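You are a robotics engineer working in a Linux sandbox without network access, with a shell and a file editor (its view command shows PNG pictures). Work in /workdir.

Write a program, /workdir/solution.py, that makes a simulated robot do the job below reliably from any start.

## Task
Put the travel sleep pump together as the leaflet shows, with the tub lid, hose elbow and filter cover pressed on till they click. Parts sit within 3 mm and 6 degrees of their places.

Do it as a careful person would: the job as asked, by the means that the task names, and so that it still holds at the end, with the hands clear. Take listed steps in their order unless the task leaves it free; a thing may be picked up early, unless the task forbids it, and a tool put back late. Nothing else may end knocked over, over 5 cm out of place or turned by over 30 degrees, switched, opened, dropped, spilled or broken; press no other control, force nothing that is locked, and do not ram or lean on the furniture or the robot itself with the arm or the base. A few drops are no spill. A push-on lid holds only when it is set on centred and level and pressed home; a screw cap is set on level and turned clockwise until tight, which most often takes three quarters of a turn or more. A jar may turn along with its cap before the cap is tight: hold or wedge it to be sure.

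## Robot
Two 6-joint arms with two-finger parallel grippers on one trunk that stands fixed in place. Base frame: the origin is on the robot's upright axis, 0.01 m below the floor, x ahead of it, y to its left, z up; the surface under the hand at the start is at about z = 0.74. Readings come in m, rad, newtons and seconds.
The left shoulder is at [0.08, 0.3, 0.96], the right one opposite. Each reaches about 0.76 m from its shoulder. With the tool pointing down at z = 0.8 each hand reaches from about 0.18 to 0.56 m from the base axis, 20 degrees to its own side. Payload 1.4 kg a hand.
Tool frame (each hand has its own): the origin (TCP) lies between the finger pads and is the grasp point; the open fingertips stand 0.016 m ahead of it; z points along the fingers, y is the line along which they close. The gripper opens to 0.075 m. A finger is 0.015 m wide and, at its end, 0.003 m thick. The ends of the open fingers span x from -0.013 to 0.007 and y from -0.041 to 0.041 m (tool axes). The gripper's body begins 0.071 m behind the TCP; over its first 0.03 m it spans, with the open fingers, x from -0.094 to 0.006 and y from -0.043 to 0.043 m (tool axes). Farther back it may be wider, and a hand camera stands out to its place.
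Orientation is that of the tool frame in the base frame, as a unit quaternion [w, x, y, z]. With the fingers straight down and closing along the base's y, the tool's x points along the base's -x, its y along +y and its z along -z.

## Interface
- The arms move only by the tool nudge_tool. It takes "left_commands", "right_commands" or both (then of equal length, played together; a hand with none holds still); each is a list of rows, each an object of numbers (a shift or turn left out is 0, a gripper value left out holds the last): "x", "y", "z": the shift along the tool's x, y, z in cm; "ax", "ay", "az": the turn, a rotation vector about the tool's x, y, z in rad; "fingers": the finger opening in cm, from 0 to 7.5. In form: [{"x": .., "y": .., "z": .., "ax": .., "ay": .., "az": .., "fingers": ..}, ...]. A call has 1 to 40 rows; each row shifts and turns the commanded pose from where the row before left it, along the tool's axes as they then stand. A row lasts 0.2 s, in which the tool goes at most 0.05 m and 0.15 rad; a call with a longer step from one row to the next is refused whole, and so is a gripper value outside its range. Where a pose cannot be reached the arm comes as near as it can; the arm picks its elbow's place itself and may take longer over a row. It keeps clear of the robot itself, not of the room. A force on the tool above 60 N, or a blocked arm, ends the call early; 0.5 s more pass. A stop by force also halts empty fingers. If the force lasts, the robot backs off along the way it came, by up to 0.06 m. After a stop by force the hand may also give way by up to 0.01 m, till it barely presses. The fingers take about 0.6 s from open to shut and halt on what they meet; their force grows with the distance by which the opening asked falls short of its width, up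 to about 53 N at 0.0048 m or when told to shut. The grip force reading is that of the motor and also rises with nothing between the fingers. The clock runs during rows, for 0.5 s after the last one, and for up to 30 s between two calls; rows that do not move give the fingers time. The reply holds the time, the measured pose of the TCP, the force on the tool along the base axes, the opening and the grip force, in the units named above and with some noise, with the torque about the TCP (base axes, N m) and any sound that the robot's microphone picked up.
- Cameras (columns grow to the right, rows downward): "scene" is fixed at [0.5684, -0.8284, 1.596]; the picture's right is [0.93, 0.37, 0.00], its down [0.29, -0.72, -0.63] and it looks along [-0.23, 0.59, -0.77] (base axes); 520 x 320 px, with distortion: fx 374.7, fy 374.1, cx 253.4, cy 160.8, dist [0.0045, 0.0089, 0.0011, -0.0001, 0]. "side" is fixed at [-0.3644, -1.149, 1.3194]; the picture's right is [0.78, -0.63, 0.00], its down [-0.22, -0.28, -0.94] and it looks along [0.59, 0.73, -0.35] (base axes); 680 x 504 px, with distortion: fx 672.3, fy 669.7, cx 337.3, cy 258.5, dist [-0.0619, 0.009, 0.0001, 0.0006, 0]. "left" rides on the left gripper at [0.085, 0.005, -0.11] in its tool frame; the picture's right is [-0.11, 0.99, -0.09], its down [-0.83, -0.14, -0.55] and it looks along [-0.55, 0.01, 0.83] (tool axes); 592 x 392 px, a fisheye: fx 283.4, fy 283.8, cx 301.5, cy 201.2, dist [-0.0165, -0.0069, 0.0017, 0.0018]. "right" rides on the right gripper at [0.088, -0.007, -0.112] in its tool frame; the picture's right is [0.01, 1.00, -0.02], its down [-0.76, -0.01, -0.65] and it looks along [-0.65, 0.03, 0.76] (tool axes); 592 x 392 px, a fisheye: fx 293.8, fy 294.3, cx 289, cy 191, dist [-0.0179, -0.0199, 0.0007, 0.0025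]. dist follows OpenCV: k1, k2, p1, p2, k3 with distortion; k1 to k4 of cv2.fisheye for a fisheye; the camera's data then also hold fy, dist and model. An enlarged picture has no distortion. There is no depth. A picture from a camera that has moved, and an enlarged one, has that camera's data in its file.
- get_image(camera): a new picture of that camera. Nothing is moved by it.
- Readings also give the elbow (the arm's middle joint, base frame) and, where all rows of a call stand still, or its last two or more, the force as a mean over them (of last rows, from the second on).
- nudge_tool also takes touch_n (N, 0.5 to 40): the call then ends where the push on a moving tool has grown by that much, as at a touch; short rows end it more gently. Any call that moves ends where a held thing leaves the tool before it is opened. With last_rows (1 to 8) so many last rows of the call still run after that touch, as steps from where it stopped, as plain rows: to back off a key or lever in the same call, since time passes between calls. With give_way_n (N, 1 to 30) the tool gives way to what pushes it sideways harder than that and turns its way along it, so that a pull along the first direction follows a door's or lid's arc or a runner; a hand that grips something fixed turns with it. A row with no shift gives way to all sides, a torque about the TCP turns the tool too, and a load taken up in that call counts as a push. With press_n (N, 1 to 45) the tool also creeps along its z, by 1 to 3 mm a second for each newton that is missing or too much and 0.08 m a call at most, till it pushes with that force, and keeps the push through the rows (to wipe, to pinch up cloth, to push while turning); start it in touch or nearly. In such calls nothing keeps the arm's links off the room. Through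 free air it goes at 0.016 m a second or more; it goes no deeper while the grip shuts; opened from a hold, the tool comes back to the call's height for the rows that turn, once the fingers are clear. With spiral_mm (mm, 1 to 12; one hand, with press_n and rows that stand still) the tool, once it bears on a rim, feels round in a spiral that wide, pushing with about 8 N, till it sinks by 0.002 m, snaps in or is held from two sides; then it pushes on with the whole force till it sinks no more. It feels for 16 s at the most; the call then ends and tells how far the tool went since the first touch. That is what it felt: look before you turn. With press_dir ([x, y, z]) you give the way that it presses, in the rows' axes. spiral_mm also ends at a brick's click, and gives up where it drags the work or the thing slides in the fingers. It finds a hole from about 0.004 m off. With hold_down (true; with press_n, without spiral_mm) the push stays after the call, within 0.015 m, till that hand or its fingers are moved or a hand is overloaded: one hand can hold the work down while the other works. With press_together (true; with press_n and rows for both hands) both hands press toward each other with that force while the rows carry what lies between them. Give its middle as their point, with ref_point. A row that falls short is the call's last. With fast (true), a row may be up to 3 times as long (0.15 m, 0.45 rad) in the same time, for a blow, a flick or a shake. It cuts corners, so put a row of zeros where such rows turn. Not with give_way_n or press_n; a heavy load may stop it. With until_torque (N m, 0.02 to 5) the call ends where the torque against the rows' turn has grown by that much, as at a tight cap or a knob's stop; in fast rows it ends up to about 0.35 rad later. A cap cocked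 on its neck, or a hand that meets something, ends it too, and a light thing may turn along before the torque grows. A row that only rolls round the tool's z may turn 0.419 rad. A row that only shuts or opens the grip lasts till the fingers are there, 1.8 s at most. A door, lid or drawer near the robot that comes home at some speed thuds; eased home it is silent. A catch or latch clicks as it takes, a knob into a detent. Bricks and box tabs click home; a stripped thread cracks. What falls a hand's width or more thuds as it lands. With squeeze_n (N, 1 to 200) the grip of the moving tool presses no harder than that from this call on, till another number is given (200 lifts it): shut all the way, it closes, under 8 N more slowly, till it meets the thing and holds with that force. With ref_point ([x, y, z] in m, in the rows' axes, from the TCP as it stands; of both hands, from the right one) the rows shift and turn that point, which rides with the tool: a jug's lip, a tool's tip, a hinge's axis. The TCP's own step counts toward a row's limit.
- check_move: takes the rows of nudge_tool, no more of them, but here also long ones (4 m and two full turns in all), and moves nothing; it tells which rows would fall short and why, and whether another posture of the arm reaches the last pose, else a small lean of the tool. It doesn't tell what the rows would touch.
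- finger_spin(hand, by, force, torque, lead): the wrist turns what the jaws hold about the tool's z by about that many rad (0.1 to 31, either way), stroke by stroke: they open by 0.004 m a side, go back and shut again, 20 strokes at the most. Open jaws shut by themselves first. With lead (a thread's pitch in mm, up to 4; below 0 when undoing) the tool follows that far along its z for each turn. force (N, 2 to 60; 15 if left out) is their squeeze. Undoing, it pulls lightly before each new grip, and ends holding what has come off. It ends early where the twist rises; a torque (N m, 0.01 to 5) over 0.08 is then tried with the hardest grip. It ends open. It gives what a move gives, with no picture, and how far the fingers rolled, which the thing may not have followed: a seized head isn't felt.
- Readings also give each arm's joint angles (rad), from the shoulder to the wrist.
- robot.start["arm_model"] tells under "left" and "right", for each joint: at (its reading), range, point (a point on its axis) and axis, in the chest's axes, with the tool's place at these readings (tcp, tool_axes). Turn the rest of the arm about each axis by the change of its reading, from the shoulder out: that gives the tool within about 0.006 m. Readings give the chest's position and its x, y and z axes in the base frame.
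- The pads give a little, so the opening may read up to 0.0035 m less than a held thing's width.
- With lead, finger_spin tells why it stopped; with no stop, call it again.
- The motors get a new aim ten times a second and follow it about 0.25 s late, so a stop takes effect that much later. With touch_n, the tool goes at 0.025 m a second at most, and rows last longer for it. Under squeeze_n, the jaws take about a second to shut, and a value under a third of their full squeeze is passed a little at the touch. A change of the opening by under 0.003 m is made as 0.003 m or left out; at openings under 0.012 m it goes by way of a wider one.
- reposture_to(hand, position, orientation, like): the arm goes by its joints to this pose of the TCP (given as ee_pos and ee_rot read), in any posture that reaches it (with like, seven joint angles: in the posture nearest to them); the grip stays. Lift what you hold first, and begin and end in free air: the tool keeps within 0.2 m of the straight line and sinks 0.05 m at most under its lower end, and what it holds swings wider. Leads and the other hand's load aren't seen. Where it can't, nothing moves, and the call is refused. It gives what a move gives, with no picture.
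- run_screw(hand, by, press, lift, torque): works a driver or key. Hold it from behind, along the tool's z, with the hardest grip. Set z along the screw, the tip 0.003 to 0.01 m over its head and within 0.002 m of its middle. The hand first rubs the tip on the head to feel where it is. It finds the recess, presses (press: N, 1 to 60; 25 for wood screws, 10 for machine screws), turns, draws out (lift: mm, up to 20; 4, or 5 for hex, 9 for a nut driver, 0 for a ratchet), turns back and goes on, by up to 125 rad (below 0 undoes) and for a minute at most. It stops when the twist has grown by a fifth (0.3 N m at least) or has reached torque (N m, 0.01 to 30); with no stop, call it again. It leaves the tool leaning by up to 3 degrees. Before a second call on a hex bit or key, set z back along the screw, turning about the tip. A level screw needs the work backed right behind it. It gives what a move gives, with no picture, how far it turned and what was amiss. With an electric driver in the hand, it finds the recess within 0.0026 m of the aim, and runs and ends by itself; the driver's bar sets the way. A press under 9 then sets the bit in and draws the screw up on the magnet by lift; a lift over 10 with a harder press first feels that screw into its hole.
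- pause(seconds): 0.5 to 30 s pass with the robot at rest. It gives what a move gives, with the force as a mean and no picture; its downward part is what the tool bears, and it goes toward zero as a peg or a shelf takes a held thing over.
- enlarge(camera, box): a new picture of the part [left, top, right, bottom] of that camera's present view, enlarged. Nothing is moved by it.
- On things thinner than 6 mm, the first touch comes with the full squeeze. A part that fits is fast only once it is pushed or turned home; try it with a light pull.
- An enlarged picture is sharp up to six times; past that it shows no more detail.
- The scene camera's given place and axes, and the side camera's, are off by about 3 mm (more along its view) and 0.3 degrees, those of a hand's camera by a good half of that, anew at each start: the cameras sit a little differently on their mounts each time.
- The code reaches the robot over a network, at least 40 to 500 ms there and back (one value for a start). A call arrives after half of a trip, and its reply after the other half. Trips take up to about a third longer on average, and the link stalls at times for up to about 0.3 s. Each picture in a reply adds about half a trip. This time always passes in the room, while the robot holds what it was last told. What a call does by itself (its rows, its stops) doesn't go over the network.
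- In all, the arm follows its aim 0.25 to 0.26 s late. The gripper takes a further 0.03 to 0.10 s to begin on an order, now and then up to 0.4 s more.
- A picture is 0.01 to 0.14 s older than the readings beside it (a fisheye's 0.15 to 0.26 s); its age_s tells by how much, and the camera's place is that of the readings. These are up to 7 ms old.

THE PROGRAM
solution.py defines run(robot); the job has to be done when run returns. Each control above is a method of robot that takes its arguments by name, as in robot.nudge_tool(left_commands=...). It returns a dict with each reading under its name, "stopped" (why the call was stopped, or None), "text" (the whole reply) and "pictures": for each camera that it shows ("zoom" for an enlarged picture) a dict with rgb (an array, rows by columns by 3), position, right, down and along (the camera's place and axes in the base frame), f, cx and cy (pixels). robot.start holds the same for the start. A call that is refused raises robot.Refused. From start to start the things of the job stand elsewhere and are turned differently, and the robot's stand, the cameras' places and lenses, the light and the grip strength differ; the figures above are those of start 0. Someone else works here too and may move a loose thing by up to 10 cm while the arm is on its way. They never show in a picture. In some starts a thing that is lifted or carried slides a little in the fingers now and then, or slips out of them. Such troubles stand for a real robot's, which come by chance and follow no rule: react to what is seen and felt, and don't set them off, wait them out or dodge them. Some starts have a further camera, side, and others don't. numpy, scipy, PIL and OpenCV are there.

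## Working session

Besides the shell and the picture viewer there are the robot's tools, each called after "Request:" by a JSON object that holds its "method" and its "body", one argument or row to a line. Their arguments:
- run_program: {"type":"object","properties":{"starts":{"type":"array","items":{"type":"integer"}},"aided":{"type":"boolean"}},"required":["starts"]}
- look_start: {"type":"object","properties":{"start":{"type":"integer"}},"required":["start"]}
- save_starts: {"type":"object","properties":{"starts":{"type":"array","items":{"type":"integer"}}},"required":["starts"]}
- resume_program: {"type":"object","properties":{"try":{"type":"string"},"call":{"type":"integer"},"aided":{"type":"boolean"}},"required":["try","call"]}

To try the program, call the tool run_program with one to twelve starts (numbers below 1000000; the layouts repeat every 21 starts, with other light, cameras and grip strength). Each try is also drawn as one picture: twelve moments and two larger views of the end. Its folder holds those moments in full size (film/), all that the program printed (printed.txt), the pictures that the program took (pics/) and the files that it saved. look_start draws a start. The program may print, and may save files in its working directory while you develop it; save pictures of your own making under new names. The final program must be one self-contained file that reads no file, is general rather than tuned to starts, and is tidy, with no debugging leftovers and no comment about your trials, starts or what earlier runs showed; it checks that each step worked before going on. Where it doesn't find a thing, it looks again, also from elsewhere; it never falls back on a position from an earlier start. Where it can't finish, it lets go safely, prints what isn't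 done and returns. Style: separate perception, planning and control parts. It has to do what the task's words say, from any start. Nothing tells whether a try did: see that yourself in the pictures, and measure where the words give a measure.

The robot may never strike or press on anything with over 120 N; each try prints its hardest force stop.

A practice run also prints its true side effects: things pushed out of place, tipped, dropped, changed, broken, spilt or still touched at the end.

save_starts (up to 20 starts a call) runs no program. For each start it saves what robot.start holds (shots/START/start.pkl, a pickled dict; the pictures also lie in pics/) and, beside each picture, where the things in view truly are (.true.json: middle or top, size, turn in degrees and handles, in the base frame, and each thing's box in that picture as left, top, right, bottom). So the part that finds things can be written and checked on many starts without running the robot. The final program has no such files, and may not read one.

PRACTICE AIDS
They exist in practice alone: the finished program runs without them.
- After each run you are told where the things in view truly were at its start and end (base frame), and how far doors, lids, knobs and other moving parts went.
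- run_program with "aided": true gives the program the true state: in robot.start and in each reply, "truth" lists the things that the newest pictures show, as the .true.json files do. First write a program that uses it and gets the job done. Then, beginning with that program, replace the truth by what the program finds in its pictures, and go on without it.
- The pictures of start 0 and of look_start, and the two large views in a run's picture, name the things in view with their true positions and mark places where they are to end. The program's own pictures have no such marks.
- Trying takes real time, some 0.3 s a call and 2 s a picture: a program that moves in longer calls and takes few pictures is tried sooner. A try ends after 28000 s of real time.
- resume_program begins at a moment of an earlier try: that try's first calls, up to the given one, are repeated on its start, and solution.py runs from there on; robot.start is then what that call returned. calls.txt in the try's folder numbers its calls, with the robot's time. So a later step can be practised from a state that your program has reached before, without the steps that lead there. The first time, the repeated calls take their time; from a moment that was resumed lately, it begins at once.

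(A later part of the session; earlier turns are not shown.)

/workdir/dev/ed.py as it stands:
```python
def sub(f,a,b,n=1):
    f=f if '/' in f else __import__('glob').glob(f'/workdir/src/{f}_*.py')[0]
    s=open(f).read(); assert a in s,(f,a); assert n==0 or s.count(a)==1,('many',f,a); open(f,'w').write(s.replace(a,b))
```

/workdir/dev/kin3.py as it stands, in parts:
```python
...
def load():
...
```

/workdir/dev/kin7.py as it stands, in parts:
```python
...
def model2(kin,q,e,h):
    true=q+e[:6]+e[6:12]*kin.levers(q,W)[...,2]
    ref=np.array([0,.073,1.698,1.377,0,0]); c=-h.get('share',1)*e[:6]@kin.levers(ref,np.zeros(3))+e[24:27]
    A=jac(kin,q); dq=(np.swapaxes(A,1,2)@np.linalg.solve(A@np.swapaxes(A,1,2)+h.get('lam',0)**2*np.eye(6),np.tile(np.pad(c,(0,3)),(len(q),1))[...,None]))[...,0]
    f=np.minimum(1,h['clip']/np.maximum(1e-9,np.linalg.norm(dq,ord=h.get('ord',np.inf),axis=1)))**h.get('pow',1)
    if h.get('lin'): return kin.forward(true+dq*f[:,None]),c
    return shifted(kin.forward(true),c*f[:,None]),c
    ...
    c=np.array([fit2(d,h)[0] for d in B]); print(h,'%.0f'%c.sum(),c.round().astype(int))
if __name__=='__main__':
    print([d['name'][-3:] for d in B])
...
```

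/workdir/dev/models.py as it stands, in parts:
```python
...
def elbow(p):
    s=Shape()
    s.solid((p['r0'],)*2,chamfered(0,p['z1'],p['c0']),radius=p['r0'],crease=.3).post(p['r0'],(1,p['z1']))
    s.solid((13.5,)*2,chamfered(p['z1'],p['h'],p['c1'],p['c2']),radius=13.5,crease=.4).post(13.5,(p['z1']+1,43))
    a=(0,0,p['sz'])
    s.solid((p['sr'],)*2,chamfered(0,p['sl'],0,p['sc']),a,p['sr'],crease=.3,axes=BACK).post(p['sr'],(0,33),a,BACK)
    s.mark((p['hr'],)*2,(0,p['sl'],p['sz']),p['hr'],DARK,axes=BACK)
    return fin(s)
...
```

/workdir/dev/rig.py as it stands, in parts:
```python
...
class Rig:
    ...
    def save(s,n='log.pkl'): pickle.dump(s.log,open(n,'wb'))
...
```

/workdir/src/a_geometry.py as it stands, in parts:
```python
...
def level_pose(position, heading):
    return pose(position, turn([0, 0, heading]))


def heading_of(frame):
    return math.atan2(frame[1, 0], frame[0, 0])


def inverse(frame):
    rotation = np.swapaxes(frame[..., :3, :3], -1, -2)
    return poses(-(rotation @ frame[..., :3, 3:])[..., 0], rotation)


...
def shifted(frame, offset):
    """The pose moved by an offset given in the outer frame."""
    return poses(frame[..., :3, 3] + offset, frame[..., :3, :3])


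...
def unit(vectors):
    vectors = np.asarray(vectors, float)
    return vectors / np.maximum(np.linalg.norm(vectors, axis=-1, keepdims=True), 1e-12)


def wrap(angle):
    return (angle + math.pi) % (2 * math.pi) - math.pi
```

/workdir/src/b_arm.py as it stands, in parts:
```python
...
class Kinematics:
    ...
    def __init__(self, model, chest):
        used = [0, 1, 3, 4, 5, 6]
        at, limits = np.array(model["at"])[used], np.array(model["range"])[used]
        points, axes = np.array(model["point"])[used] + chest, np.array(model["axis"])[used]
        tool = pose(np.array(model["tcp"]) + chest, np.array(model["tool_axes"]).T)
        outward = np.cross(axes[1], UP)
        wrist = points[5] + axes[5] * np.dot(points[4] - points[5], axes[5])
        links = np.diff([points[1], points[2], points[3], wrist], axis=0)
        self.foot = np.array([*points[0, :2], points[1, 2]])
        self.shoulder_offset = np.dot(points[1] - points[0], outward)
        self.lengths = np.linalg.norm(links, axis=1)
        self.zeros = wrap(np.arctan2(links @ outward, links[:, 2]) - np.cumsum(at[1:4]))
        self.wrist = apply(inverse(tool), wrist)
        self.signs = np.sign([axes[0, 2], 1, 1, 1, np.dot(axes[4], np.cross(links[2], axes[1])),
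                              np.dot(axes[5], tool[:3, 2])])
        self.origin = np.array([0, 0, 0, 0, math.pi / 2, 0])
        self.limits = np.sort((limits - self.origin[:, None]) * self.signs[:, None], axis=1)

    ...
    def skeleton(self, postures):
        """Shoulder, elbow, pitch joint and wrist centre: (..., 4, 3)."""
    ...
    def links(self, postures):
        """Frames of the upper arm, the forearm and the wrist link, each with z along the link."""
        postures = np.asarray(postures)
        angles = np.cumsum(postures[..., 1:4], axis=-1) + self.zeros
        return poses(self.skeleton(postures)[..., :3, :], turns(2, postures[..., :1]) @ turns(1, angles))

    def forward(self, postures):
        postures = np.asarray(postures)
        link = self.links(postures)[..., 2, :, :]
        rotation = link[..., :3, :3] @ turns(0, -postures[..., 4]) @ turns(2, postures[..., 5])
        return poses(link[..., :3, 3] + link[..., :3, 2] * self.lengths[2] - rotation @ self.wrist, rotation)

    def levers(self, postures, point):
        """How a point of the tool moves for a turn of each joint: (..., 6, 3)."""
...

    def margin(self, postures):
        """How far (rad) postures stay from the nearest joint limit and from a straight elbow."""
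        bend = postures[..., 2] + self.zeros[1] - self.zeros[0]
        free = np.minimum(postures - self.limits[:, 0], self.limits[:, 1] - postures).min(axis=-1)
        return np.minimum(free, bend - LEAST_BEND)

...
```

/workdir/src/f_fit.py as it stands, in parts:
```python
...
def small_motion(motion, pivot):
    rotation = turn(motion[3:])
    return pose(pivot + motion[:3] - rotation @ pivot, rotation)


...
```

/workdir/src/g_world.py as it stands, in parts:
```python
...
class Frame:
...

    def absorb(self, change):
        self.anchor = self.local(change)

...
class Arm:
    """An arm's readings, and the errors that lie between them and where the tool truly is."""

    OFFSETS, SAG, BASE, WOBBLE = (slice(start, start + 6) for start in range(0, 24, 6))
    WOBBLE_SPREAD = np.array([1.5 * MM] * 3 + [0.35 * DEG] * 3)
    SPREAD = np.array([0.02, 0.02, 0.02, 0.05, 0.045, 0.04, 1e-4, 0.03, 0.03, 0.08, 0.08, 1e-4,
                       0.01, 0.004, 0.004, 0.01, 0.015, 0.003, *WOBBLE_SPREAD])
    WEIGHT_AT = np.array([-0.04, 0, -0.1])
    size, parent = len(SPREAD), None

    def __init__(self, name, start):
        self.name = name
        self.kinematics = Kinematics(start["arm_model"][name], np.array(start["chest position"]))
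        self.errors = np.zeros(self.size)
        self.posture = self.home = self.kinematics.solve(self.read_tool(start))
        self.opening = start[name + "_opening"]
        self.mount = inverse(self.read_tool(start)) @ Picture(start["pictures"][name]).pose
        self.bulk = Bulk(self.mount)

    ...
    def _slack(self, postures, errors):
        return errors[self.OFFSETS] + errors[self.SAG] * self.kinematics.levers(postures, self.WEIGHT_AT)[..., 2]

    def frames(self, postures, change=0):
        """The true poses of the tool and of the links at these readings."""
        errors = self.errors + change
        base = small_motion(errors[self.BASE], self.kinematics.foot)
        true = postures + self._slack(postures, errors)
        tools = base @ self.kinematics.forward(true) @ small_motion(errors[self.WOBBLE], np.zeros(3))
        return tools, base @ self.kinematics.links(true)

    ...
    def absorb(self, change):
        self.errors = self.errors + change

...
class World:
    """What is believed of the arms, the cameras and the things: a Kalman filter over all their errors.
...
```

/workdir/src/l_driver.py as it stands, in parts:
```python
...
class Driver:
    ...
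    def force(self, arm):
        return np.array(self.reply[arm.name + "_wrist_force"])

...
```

Request:
{"method": "save_starts", "body": {
  "starts": [49,51,52,53,54,55,56,57,59,60,61,62,63,70,79]
}}

```text
shots/49: start.pkl, pics/000_scene.true.json, pics/000_right.true.json, pics/000_left.true.json, pics/000_side.true.json
shots/51: start.pkl, pics/000_scene.true.json, pics/000_right.true.json, pics/000_left.true.json, pics/000_side.true.json
shots/52: start.pkl, pics/000_scene.true.json, pics/000_right.true.json, pics/000_left.true.json, pics/000_side.true.json
shots/53: start.pkl, pics/000_scene.true.json, pics/000_right.true.json, pics/000_left.true.json, pics/000_side.true.json
shots/54: start.pkl, pics/000_scene.true.json, pics/000_right.true.json, pics/000_left.true.json, pics/000_side.true.json
shots/55: start.pkl, pics/000_scene.true.json, pics/000_right.true.json, pics/000_left.true.json, pics/000_side.true.json
shots/56: start.pkl, pics/000_scene.true.json, pics/000_right.true.json, pics/000_left.true.json, pics/000_side.true.json
shots/57: start.pkl, pics/000_scene.true.json, pics/000_right.true.json, pics/000_left.true.json, pics/000_side.true.json
shots/59: start.pkl, pics/000_scene.true.json, pics/000_right.true.json, pics/000_left.true.json, pics/000_side.true.json
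shots/60: start.pkl, pics/000_scene.true.json, pics/000_right.true.json, pics/000_left.true.json, pics/000_side.true.json
shots/61: start.pkl, pics/000_scene.true.json, pics/000_right.true.json, pics/000_left.true.json, pics/000_side.true.json
shots/62: start.pkl, pics/000_scene.true.json, pics/000_right.true.json, pics/000_left.true.json, pics/000_side.true.json
shots/63: start.pkl, pics/000_scene.true.json, pics/000_right.true.json, pics/000_left.true.json, pics/000_side.true.json
shots/70: start.pkl, pics/000_scene.true.json, pics/000_right.true.json, pics/000_left.true.json, pics/000_side.true.json
shots/79: start.pkl, pics/000_scene.true.json, pics/000_right.true.json, pics/000_left.true.json, pics/000_side.true.json
```

```bash
cd /workdir/dev && cat > kin8.py <<'EOF'
from kin7 import *
import json,os
h=dict(clip=.19,lin=0,c=.01)
rows=[]
for d in D:
    n=d['name'][-3:-1]
    if not os.path.exists(f'../shots/{n}') or len(d['q'])<15: continue
    T=json.load(open(f'../shots/{n}/pics/000_scene.true.json')); T=T if isinstance(T,list) else T['things']
    t=[x for x in T if x['name']==PUMP][0]; p=np.array(t['centre'])-[0,0,t['size'][2]/2]
    if np.linalg.norm(p-d['P0'][:3,3])>.03: print(d['name'],'moved'); continue
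    S=np.r_[[.02]*3,.06,.05,.05,1e-4,.03,.03,.08,.08,1e-4,[.001]*3,.001,.001,.02,[.5*MM]*3,[.15*DEG]*3,[.012]*3]
    q,C,kin=d['q'],d['C'],d['kin']; P0=level_pose(p,heading_of(d['P0']))
    def raw(x):
        e=x*S; T=model2(kin,q,e,h)[0]; P=small_motion(e[12:18],p)@P0; M=small_motion(e[18:24],np.zeros(3))@d['mount']
        Tt=P@inverse(C)@inverse(M)
        return np.c_[(Tt-T)[:,:3,3]/MM,Rotation.from_matrix(Tt[:,:3,:3]@np.swapaxes(T[:,:3,:3],1,2)).as_rotvec()/(.3*DEG)]
    x0=np.zeros(27); x0[:6]=d['err'][:6]/S[:6]
    r=optimize.least_squares(lambda x:np.r_[raw(x).ravel()/1.2,x],x0,loss='soft_l1',f_scale=3,max_nfev=25); e=r.x*S; c=model2(kin,q,e,h)[1]
    Tt=P0@inverse(C)@inverse(d['mount']); m=np.median((Tt-kin.forward(q))[:,:3,3],0)
    print(d['name'][-3:],'%3.0f'%r.cost,e[:6]/DEG,'c',c*1e3,'c-prior',e[24:27]*1e3,'true-read',m*1e3,'world-true',(d['P0'][:3,3]-p)*1e3); rows.append(np.r_[e[:12],c,d['name'][-1]=='l'])
np.save('../view/kin8.npy',np.array(rows))
EOF
time OPENBLAS_NUM_THREADS=1 python kin8.py
```

```text
Traceback (most recent call last):
  File "/workdir/dev/kin8.py", line 9, in <module>
    t=[x for x in T if x['name']==PUMP][0]; p=np.array(t['centre'])-[0,0,t['size'][2]/2]
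      ~~~~~~~~~~~~~~~~~~~~~~~~~~~~~~~~~^^^
IndexError: list index out of range

real	0m0.519s
user	0m0.430s
sys	0m0.048s
```

```bash
cd /workdir/dev && python -c "
import json
T=json.load(open('../shots/49/pics/000_scene.true.json')); print(type(T)); T=T if isinstance(T,list) else T['things']
for x in T: print(x['name'],x['centre'],x['size'])"; grep -n '^PUMP' ../src/*.py
```

```text
<class 'dict'>
travel sleep pump [0.542, -0.111, 0.765] [0.198, 0.126, 0.087]
water tub [0.38, -0.462, 0.757] [0.054, 0.104, 0.056]
baffle [0.573, -0.375, 0.753] [0.047, 0.003, 0.047]
tub seal [0.437, -0.364, 0.741] [0.054, 0.104, 0.008]
pleated filter [0.467, 0.095, 0.743] [0.041, 0.006, 0.028]
coarse filter [0.629, 0.205, 0.743] [0.041, 0.01, 0.028]
tub lid [0.546, -0.495, 0.754] [0.054, 0.104, 0.028]
hose elbow [0.671, 0.109, 0.741] [0.025, 0.044, 0.043]
filter cover [0.443, 0.179, 0.745] [0.054, 0.033, 0.032]
parts board [0.506, -0.419, 0.732] [0.185, 0.241, 0.02]
parts board [0.562, 0.138, 0.73] [0.185, 0.241, 0.017]
../src/e_things.py:162:PUMP, LEAFLET = "pump", "leaflet"
../src/m_handling.py:4:PUMP_NUDGED = spread([2 * MM, 2 * MM, 0], [0, 0, 1 * DEG])
```

```bash
cd /workdir/dev && sed -i "s/x\['name'\]==PUMP/'pump' in x['name']/" kin8.py && time OPENBLAS_NUM_THREADS=1 python kin8.py
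```

```text
49l  33 [-0.3 -1.6  0.5  3.2  0.9 -1. ] c [14.7  1.  -5.5] c-prior [-1.9  1.7  1.3] true-read [ 4.   5.3 -3.2] world-true [-4.5  1.7 -3.5]
49r   9 [-0.5 -0.6 -0.1 -0.1  2.8  0.8] c [ 0.9 -6.8 -1.6] c-prior [ 1.3 -0.1  1.2] true-read [-1.6 -3.7 -0.8] world-true [-0.7  0.6 -2.5]
51l  33 [-0.7 -1.   0.9  3.2  0.6 -1.3] c [20.7  5.1  2.7] c-prior [3.  2.8 6. ] true-read [-0.2  2.3 -3. ] world-true [-3.2  1.3 -1.8]
51r  23 [ 0.  -0.4 -0.2 -0.3 -0.7 -1.6] c [-0.7  1.7  2.4] c-prior [ 1.1 -1.4  4.5] true-read [-0.   0.2 -1.5] world-true [-2.   1.7 -2.8]
52l  32 [ 0.8 -1.2  0.5  2.7 -2.3  2.3] c [11.9  3.6 -4.1] c-prior [-2.2  2.   0.8] true-read [-0.4  9.  -3.3] world-true [-8.6 -0.3  1.5]
52r   8 [-0.2 -0.7  0.4  2.4  0.8  2. ] c [13.2 -2.9 -2.7] c-prior [ 1.1 -0.   0.4] true-read [ 3.3 -3.2  0.1] world-true [-9.2  0.2  1.8]
53l  17 [ 0.3 -0.6  0.3 -2.5 -1.5  2.8] c [-7.6  3.1  2. ] c-prior [1.1 2.1 1.5] true-read [-2.3  1.3  4.3] world-true [ 3.  -2.6 -3.7]
53r  37 [-0.3 -0.8 -0.   1.   0.6  0.7] c [ 4.9 -2.1  0.5] c-prior [ 0.4 -1.1  4.6] true-read [ 0.6 -5.6 -3.1] world-true [ 2.2 -0.2 -6.2]
54l  33 [ 0.1 -0.6  0.2  1.7 -2.1 -2. ] c [ 8.8  6.9 -2.1] c-prior [ 0.3 -0.   0.7] true-read [-0.7  4.9 -1.8] world-true [ 1.1 -2.4  0.6]
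54r  54 [ 0.2 -0.5  0.3 -2.1 -0.9 -0.6] c [-8.7  1.6 -0.9] c-prior [-1.3 -0.7 -1.5] true-read [-2.4  3.8 -0.5] world-true [ 1.7 -1.4  2.5]
55l  19 [ 0.3 -0.7 -0.1 -5.2 -1.2  0.6] c [-20.5   3.2   0.8] c-prior [ 1.4  1.4 -0. ] true-read [-2.5 -2.7  2.4] world-true [7.2 0.2 0.7]
55r  42 [-0.  -0.7  0.1 -2.8 -0.9  0.6] c [-10.9   1.8  -1.4] c-prior [ 0.2 -0.4 -1.1] true-read [-3.4  3.7  2.6] world-true [6.2 1.3 0.2]
56l  58 [ 0.3 -1.1  0.8  0.6 -1.4 -1.4] c [ 9.5  3.1 -2.2] c-prior [ 3.3 -0.7 -0.1] true-read [ 1.7  4.  -8. ] world-true [-5.1 -2.1  0.8]
56r  27 [ 0.3 -0.6  0.6 -1.7 -2.5 -3. ] c [-4.3  8.  -0.8] c-prior [-0.1 -0.3 -1.8] true-read [ 0.7  2.9 -0.5] world-true [-1.8 -5.8  2.6]
57l  32 [ 0.6 -0.7  0.1  3.  -2.  -2.9] c [13.5  5.  -5.2] c-prior [ 0.3 -0.6 -0.2] true-read [-0.4  6.2 -3.1] world-true [-0.2  4.7 -2.9]
57r  47 [-0.9 -0.3  0.1 -4.9  0.8  3.3] c [-22.3   1.    6.3] c-prior [-2.7  2.1  3. ] true-read [-4.4 -0.   4.2] world-true [ 2.9  5.8 -4.6]
59l  68 [ 0.2 -0.2 -0.6  3.8  2.7  2.7] c [ 10.6 -10.1  -0.2] c-prior [-3.   0.7  6.1] true-read [  3.1   9.5 -10.8] world-true [-1.6 -1.2 -3.3]
59r  32 [ 0.1 -0.4  0.6 -1.4 -2.   0.6] c [-5.2  4.6  1.2] c-prior [-1.8  0.  -0.5] true-read [-1.4  3.5 -0.1] world-true [ 1.6 -2.2 -3.3]
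60l  41 [ 0.3 -0.8 -0.5  1.4 -0.6  0.9] c [ 3.5  0.8 -5.6] c-prior [-0.8  0.9  0.4] true-read [-1.2  1.5 -2.1] world-true [-5.4  1.1  0.4]
60r 163 [ 0.8 -0.9  1.3  4.6 -0.5 -4.2] c [27.5 -1.  -2.7] c-prior [ 2.6 -2.1 -0.1] true-read [-1.2 -5.4 -3.2] world-true [-4.4  1.   4.6]
61l  24 [-0.  -1.   0.2  1.8  0.8 -1.2] c [ 7.2 -0.4 -2.3] c-prior [-1.9  0.8  2.3] true-read [ 1.   3.7 -6.1] world-true [-4.8  1.8  0.3]
61r  35 [-0.1 -0.9  0.8  1.2 -0.2  2.3] c [ 8.5 -2.2 -2.6] c-prior [-0.2 -1.2 -0.9] true-read [ 3.7 -4.4 -2.7] world-true [-6.1 -1.2  3.7]
62l  44 [-0.1 -0.7  0.1  2.6 -1.4 -6.1] c [15.5 10.3 -1.1] c-prior [3.6 1.3 3.2] true-read [-3.  -3.9 -0.3] world-true [ 0.9  0.7 -1.1]
62r  13 [-0.1 -0.2  0.5  0.   0.7  0.8] c [ 1.9 -3.6  0.7] c-prior [-0.2 -1.3 -0.1] true-read [-0.2 -4.1 -2.2] world-true [-1.8 -1.7 -4.1]
63l  38 [ 0.  -0.1 -0.6 -2.6  0.7 -1.6] c [-16.4   0.4   2.9] c-prior [-3.1  1.2  3.4] true-read [-2.2 -1.5  1.5] world-true [13.1 -5.1 -3.5]
63r  14 [ 0.  -0.7  0.1 -4.9 -0.   2.8] c [-20.9  -2.1   1.9] c-prior [-1.2  0.2  0.3] true-read [-0.9 -0.3  2.2] world-true [13.9 -2.6 -0.9]
70l  23 [-0.1 -0.9  0.1  2.9  1.1 -1.3] c [11.4 -1.2 -4. ] c-prior [-1.7  0.7  1.6] true-read [ 3.3  5.2 -7.1] world-true [-1.9  3.1 -0.5]
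70r  13 [-0.4 -0.8  0.3 -0.6  2.9  1.2] c [ 1.3 -7.8 -1.3] c-prior [ 2.  -0.1  0.4] true-read [-1.3 -3.4 -0.6] world-true [-1.5  2.5 -0.7]
79l  31 [-0.3 -0.2  0.3  2.6  1.8 -2.1] c [10.1 -1.8 -0.4] c-prior [-2.1  0.7  1.1] true-read [ 5.8 -2.4 -5.5] world-true [-5.3  2.2  0.5]
79r  41 [-0.6 -1.2  1.9  3.1  0.2 -6.2] c [20.8  8.2  0.9] c-prior [-0.7  1.1  1.3] true-read [ 2.9 -4.9 -4.4] world-true [-3.2  1.5  3.3]
real	0m5.934s
user	0m5.889s
sys	0m0.040s
```

```bash
cd /workdir/dev && cat > kin9.py <<'EOF'
from kin7 import *
import json,os
E=[]
for d in D:
    n=d['name'][-3:-1]
    if not os.path.exists(f'../shots/{n}') or len(d['q'])<15: continue
    t=json.load(open(f'../shots/{n}/pics/000_scene.true.json'))['things'][0]; d['p']=np.array(t['centre'])-[0,0,t['size'][2]/2]; E.append(d)
def fit3(d,h):
    p=d['p']; S=np.r_[[.02]*3,.06,.05,.05,1e-4,.03,.03,.08,.08,1e-4,[.001]*3,.001,.001,.02,[1*MM]*3,[.2*DEG]*3,[.003]*3]
    q,C,kin=d['q'],d['C'],d['kin']; P0=level_pose(p,heading_of(d['P0']))
    def raw(x):
        e=x*S; T=model2(kin,q,e,h)[0]; P=small_motion(e[12:18],p)@P0; M=small_motion(e[18:24],np.zeros(3))@d['mount']
        Tt=P@inverse(C)@inverse(M)
        return np.c_[(Tt-T)[:,:3,3]/MM,Rotation.from_matrix(Tt[:,:3,:3]@np.swapaxes(T[:,:3,:3],1,2)).as_rotvec()/(.3*DEG)]
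    x0=np.zeros(27); x0[:6]=d['err'][:6]/S[:6]
    r=optimize.least_squares(lambda x:np.r_[raw(x).ravel()/1.2,x],x0,loss='soft_l1',f_scale=3,max_nfev=25); return r.cost,r.x*S,raw(r.x)
if __name__=='__main__':
    B=[d for d in E if d['name'][-3:] in '49l 51l 55r 57l 57r 59l 60r 62l 63l 70l 79l 79r 54r'.split()]; print([d['name'][-3:] for d in B])
    for h in [dict(clip=c,lin=l) for l in(0,1) for c in(.13,.16,.18,.2,.22)]+[dict(clip=c,lin=1,ord=2) for c in(.2,.25)]+[dict(clip=.2,lin=1,lam=l) for l in (.01,.02)]:
        c=np.array([fit3(d,h)[0] for d in B]); print(h,'%.0f'%c.sum(),c.round().astype(int))
EOF
time OPENBLAS_NUM_THREADS=1 python kin9.py
```

```text
['49l', '51l', '54r', '55r', '57l', '57r', '59l', '60r', '62l', '63l', '70l', '79l', '79r']
{'clip': 0.13, 'lin': 0} 640 [ 32  34  53  41  31  48  67 160  43  40  23  28  38]
{'clip': 0.16, 'lin': 0} 634 [ 33  33  53  41  31  46  68 158  43  38  23  29  37]
{'clip': 0.18, 'lin': 0} 642 [ 33  34  53  41  31  47  69 160  43  38  23  31  39]
{'clip': 0.2, 'lin': 0} 656 [ 33  36  53  41  31  49  71 164  44  38  23  31  43]
{'clip': 0.22, 'lin': 0} 710 [ 33  68  53  41  31  52  77 171  44  38  23  31  48]
{'clip': 0.13, 'lin': 1} 655 [ 33  36  52  40  32  48  70 163  47  39  22  30  43]
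{'clip': 0.16, 'lin': 1} 645 [ 34  34  52  40  32  46  68 161  48  38  22  30  41]
{'clip': 0.18, 'lin': 1} 651 [ 34  34  52  40  32  48  68 162  48  39  22  30  42]
{'clip': 0.2, 'lin': 1} 720 [ 34  36  52  40  32 106  68 167  49  40  22  31  44]
{'clip': 0.22, 'lin': 1} 735 [ 34  38  52  40  32 106  68 174  50  43  22  31  47]
{'clip': 0.2, 'lin': 1, 'ord': 2} 646 [ 34  34  52  40  32  46  68 161  48  38  22  30  41]
{'clip': 0.25, 'lin': 1, 'ord': 2} 724 [ 34  38  52  40  32 106  68 168  49  40  22  31  45]
{'clip': 0.2, 'lin': 1, 'lam': 0.01} 724 [ 34  37  53  40  32 103  68 168  50  41  22  31  45]
{'clip': 0.2, 'lin': 1, 'lam': 0.02} 734 [ 35  37  55  43  33  95  69 172  52  43  22  31  46]
real	0m37.013s
user	0m36.924s
sys	0m0.064s
```

```bash
cd /workdir/dev && cat > kin10.py <<'EOF'
from kin9 import *
R=[fit3(d,dict(clip=.16)) for d in E]; X=np.array([r[1] for r in R])
np.set_printoptions(precision=4)
print('mean',X.mean(0)[[0,1,2,3,4,5,7,8,9,10,24,25,26]]); print('sd',X.std(0)[[0,1,2,3,4,5,7,8,9,10,24,25,26]])
np.set_printoptions(precision=1)
for d,r in zip(E,R):
    if d['name'][-3:] in('60r',):
        for q,x in zip(d['q'],r[2]):
            if np.abs(x).max()>3: print(d['name'][-3:],(q/DEG).round(),x)
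A=np.vstack([r[2] for r in R]); print(A.std(0),np.percentile(np.abs(A),99,axis=0))
EOF
OPENBLAS_NUM_THREADS=1 python kin10.py; cd ..; grep -n "\.frames(\|\.errors\|BASE" src/*.py | grep -v '^src/g_'
```

```text
mean [-0.0001 -0.012   0.0057  0.0073 -0.0016 -0.0071 -0.0224 -0.0038 -0.0635  0.0088 -0.0003  0.0004  0.001 ]
sd [0.007  0.0057 0.0083 0.0478 0.0259 0.0429 0.008  0.013  0.0238 0.0475 0.0009 0.0011 0.0017]
60r [ 25.  59.  41.  70. -14.  72.] [ 6.8  5.8  1.7 -1.3  0.1 -0.1]
60r [ 24.  59.  42.  69. -13.  71.] [ 6.4  5.5  2.5 -0.1 -0.2  0.4]
60r [ 24.  60.  41.  69. -12.  70.] [ 6.4  5.2  2.7  0.2 -1.   0.5]
60r [ 24.  58.  44.  67. -12.  70.] [-0.8 -0.5  4.3 -0.  -1.6  0.4]
60r [ 23.  58.  43.  67. -11.  70.] [-0.7 -0.2  4.5 -0.  -1.7  0.5]
60r [ 23.  59.  43.  67. -11.  69.] [-0.2 -1.4  4.7  0.1 -1.7  0.1]
60r [ 23.  59.  42.  67. -10.  69.] [-0.3 -1.4  4.1 -0.1 -1.3  0.1]
60r [  28.   61.   43.   71.    3. -103.] [-1.5  0.8 -3.6 -0.7  0.4  1. ]
60r [  28.   65.   38.   72.    3. -103.] [-1.5  0.5 -4.5 -0.6  1.   0.8]
60r [ 27.  61.  41.  66. -21.  74.] [-2.7 -0.4 -3.2 -0.2  1.   0.7]
60r [ 27.  63.  32.  72. -22.  74.] [-2.1 -1.9 -5.5 -0.5  1.5  0.3]
[0.8 0.9 0.9 0.7 0.5 0.5] [2.4 2.1 3.6 2.2 1.7 1.6]
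src/k_paths.py:6:    tool = arm.frames(posture)[0]
src/k_paths.py:24:    tools = arm.frames(postures)[0]
src/k_paths.py:39:    heights = [arm.frames(end)[0][2, 3] - world.table_height() for end in (start, goal)]
src/l_driver.py:176:            offset = apply(arm.frames(arm.posture + levers @ self.force(arm) / UNREAD_STIFFNESS)[0], point) - spot
```

```bash
cd /workdir && cat dev/ed.py && python - <<'EOF'
import sys; sys.path.insert(0,'dev')
from ed import sub
sub('g','''    SPREAD = np.array([0.02, 0.02, 0.02, 0.05, 0.045, 0.04, 1e-4, 0.03, 0.03, 0.08, 0.08, 1e-4,
                       0.01, 0.004, 0.004, 0.01, 0.015, 0.003, *WOBBLE_SPREAD])
    WEIGHT_AT = np.array([-0.04, 0, -0.1])
''','''    SPREAD = np.array([0.015, 0.015, 0.015, 0.055, 0.04, 0.05, 1e-4, 0.02, 0.025, 0.06, 0.08, 1e-4,
                       0.003, 0.003, 0.003, 0.004, 0.004, 0.003, *WOBBLE_SPREAD])
    USUAL = np.array([0, -0.012, 0.006, 0, 0, 0, 0, -0.022, -0.004, -0.06] + [0] * 14)
    WEIGHT_AT = np.array([-0.04, 0, -0.1])
    TRUEST_AT = np.array([0, 0.07, 1.7, 1.38, 0, 0])    # the posture at which the offsets leave the TCP in place
    MOST_CORRECTION = 0.16                              # rad of the elbow that may go into keeping it there
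''')
sub('g','''        self.errors = np.zeros(self.size)
''','''        self.errors = self.USUAL.copy()
        self.truest_levers = self.kinematics.levers(self.TRUEST_AT, np.zeros(3))
''')
s=open('src/g_world.py').read()
a=s.index('    def frames(self'); b=s.index('    def absorb(self, change):\n        self.errors')
s=s[:a]+'''    def _correction(self, errors):
        """The shift that makes up for the joints' offsets at the TCP."""
        return errors[self.BASE][:3] - errors[self.OFFSETS] @ self.truest_levers

    def _share_made(self, stretch, bends):
        """How much of a correction that stretches the arm by so much is made: a straight elbow can make none."""
        most = self.MOST_CORRECTION * self.kinematics.span / 2 * np.sin(bends / 2)
        return np.clip(most / (np.abs(stretch) + 1e-9), 0, 1)[..., None]

    def _tilt(self, errors):
        return small_motion(errors[self.BASE] * (0, 0, 0, 1, 1, 1), self.kinematics.foot)

    def tools(self, postures, change=0):
        """The true poses of the tool at these readings."""
        errors = self.errors + change
        true, correction = postures + self._slack(postures, errors), self._correction(errors)
        tools = self.kinematics.forward(true)
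        share = self._share_made(unit(self.kinematics.reach(true)) @ correction, self.kinematics.bend(true))
        return self._tilt(errors) @ shifted(tools, share * correction) @ small_motion(errors[self.WOBBLE], np.zeros(3))

    def frames(self, postures):
        """The true poses of the tool and of the links at these readings."""
        tools = self.tools(postures)
        return tools, self.kinematics.links(self.kinematics.solve(tools))

    def solve(self, tools):
        """The readings at which the tool truly has these poses, and their margins (below 0: out of reach)."""
        kinematics, errors, correction = self.kinematics, self.errors, self._correction(self.errors)
        tools = inverse(self._tilt(errors)) @ tools @ inverse(small_motion(errors[self.WOBBLE], np.zeros(3)))
        rough = kinematics.solve(tools)
        reach = kinematics.reach(rough) + (tools - kinematics.forward(rough))[..., :3, 3]
        stretch, half = unit(reach) @ correction, self.MOST_CORRECTION / 2
        cosine = np.minimum(np.linalg.norm(reach, axis=-1) / kinematics.span * math.cos(half), 1)
        share = self._share_made(stretch, 2 * (np.arccos(cosine) + np.sign(stretch) * half))
        true = kinematics.solve(shifted(tools, -share * correction))
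        postures = true - self._slack(true - errors[self.OFFSETS], errors)
        return postures, np.minimum(kinematics.margin(postures), kinematics.margin(true) + 0.05)

    def local(self, change):
        return self.tools(self.posture, change)

'''+s[b:]
open('src/g_world.py','w').write(s)
sub('b','''        self.zeros = wrap(''','''        self.span = self.lengths[:2].sum()
        self.zeros = wrap(''')
sub('b','''    def margin(self, postures):
        """How far (rad) postures stay from the nearest joint limit and from a straight elbow."""
        bend = postures[..., 2] + self.zeros[1] - self.zeros[0]
''','''    def reach(self, postures):
        """From the shoulder to the end of the forearm."""
        joints = self.skeleton(postures)
        return joints[..., 2, :] - joints[..., 0, :]

    def bend(self, postures):
        return postures[..., 2] + self.zeros[1] - self.zeros[0]

    def margin(self, postures):
        """How far (rad) postures stay from the nearest joint limit and from a straight elbow."""
''')
sub('b','np.minimum(free, bend - LEAST_BEND)','np.minimum(free, self.bend(postures) - LEAST_BEND)')
sub('k','arm.frames(posture)[0]','arm.tools(posture)')
sub('k','arm.frames(postures)[0]','arm.tools(postures)')
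sub('k','arm.frames(end)[0][2, 3]','arm.tools(end)[2, 3]')
sub('l','arm.frames(arm.posture + levers @ self.force(arm) / UNREAD_STIFFNESS)[0]','arm.tools(arm.posture + levers @ self.force(arm) / UNREAD_STIFFNESS)')
EOF
cat > /tmp/t.py <<'EOF'
import sys,pickle; sys.path[:0]=['/workdir/src']
from h_eyes import *
np.set_printoptions(precision=2,suppress=True,linewidth=200)
w=World(pickle.load(open('/workdir/shots/60/start.pkl','rb'))); a=w.arms['right']
for p in(5,-5,1):
    a.errors[3]=p*DEG; a.errors[5]=-4*DEG
    Q=np.array([[27,60,e,70,-14,72] for e in(22,26,30,35,41,50,60,70,90)])*DEG
    T=a.tools(Q); q,m=a.solve(T); print(p,(a.tools(q)-T)[:,0,3]*1e3,(q-Q)[:,2]/DEG,m); print('  ',(T-a.kinematics.forward(Q))[:,0,3]*1e3)
EOF
python /tmp/t.py
```

```text
def sub(f,a,b,n=1):
    f=f if '/' in f else __import__('glob').glob(f'/workdir/src/{f}_*.py')[0]
    s=open(f).read(); assert a in s,(f,a); assert n==0 or s.count(a)==1,('many',f,a); open(f,'w').write(s.replace(a,b))
5 [-0.08 -0.07 -0.05 -0.02  0.01  0.05  0.09  0.12 -0.01] [ 1.91  0.22  0.06 -0.01 -0.04 -0.06 -0.07 -0.07  0.  ] [-0.02  0.02  0.08  0.17  0.27  0.28  0.28  0.28  0.28]
   [-17.23 -16.03 -14.81 -13.21 -11.18  -7.84  -3.68   0.96   7.98]
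-5 [-0.11 -0.08 -0.04  0.02  0.1   0.23 -0.02 -0.02 -0.01] [ 0.09  0.04  0.01 -0.03 -0.06 -0.11  0.    0.    0.  ] [-0.05  0.01  0.08  0.17  0.27  0.31  0.31  0.31  0.31]
   [ 9.05  7.51  6.01  4.16  1.97 -1.34 -3.69 -4.11 -6.26]
1 [-0.02 -0.01 -0.03 -0.03 -0.03 -0.02 -0.02 -0.02 -0.01] [ 0.78 -0.12  0.    0.    0.    0.    0.    0.    0.  ] [-0.04  0.01  0.08  0.17  0.28  0.31  0.31  0.31  0.31]
   [-3.38 -2.06 -1.45 -1.57 -1.61 -1.45 -0.98 -0.25  1.73]
```

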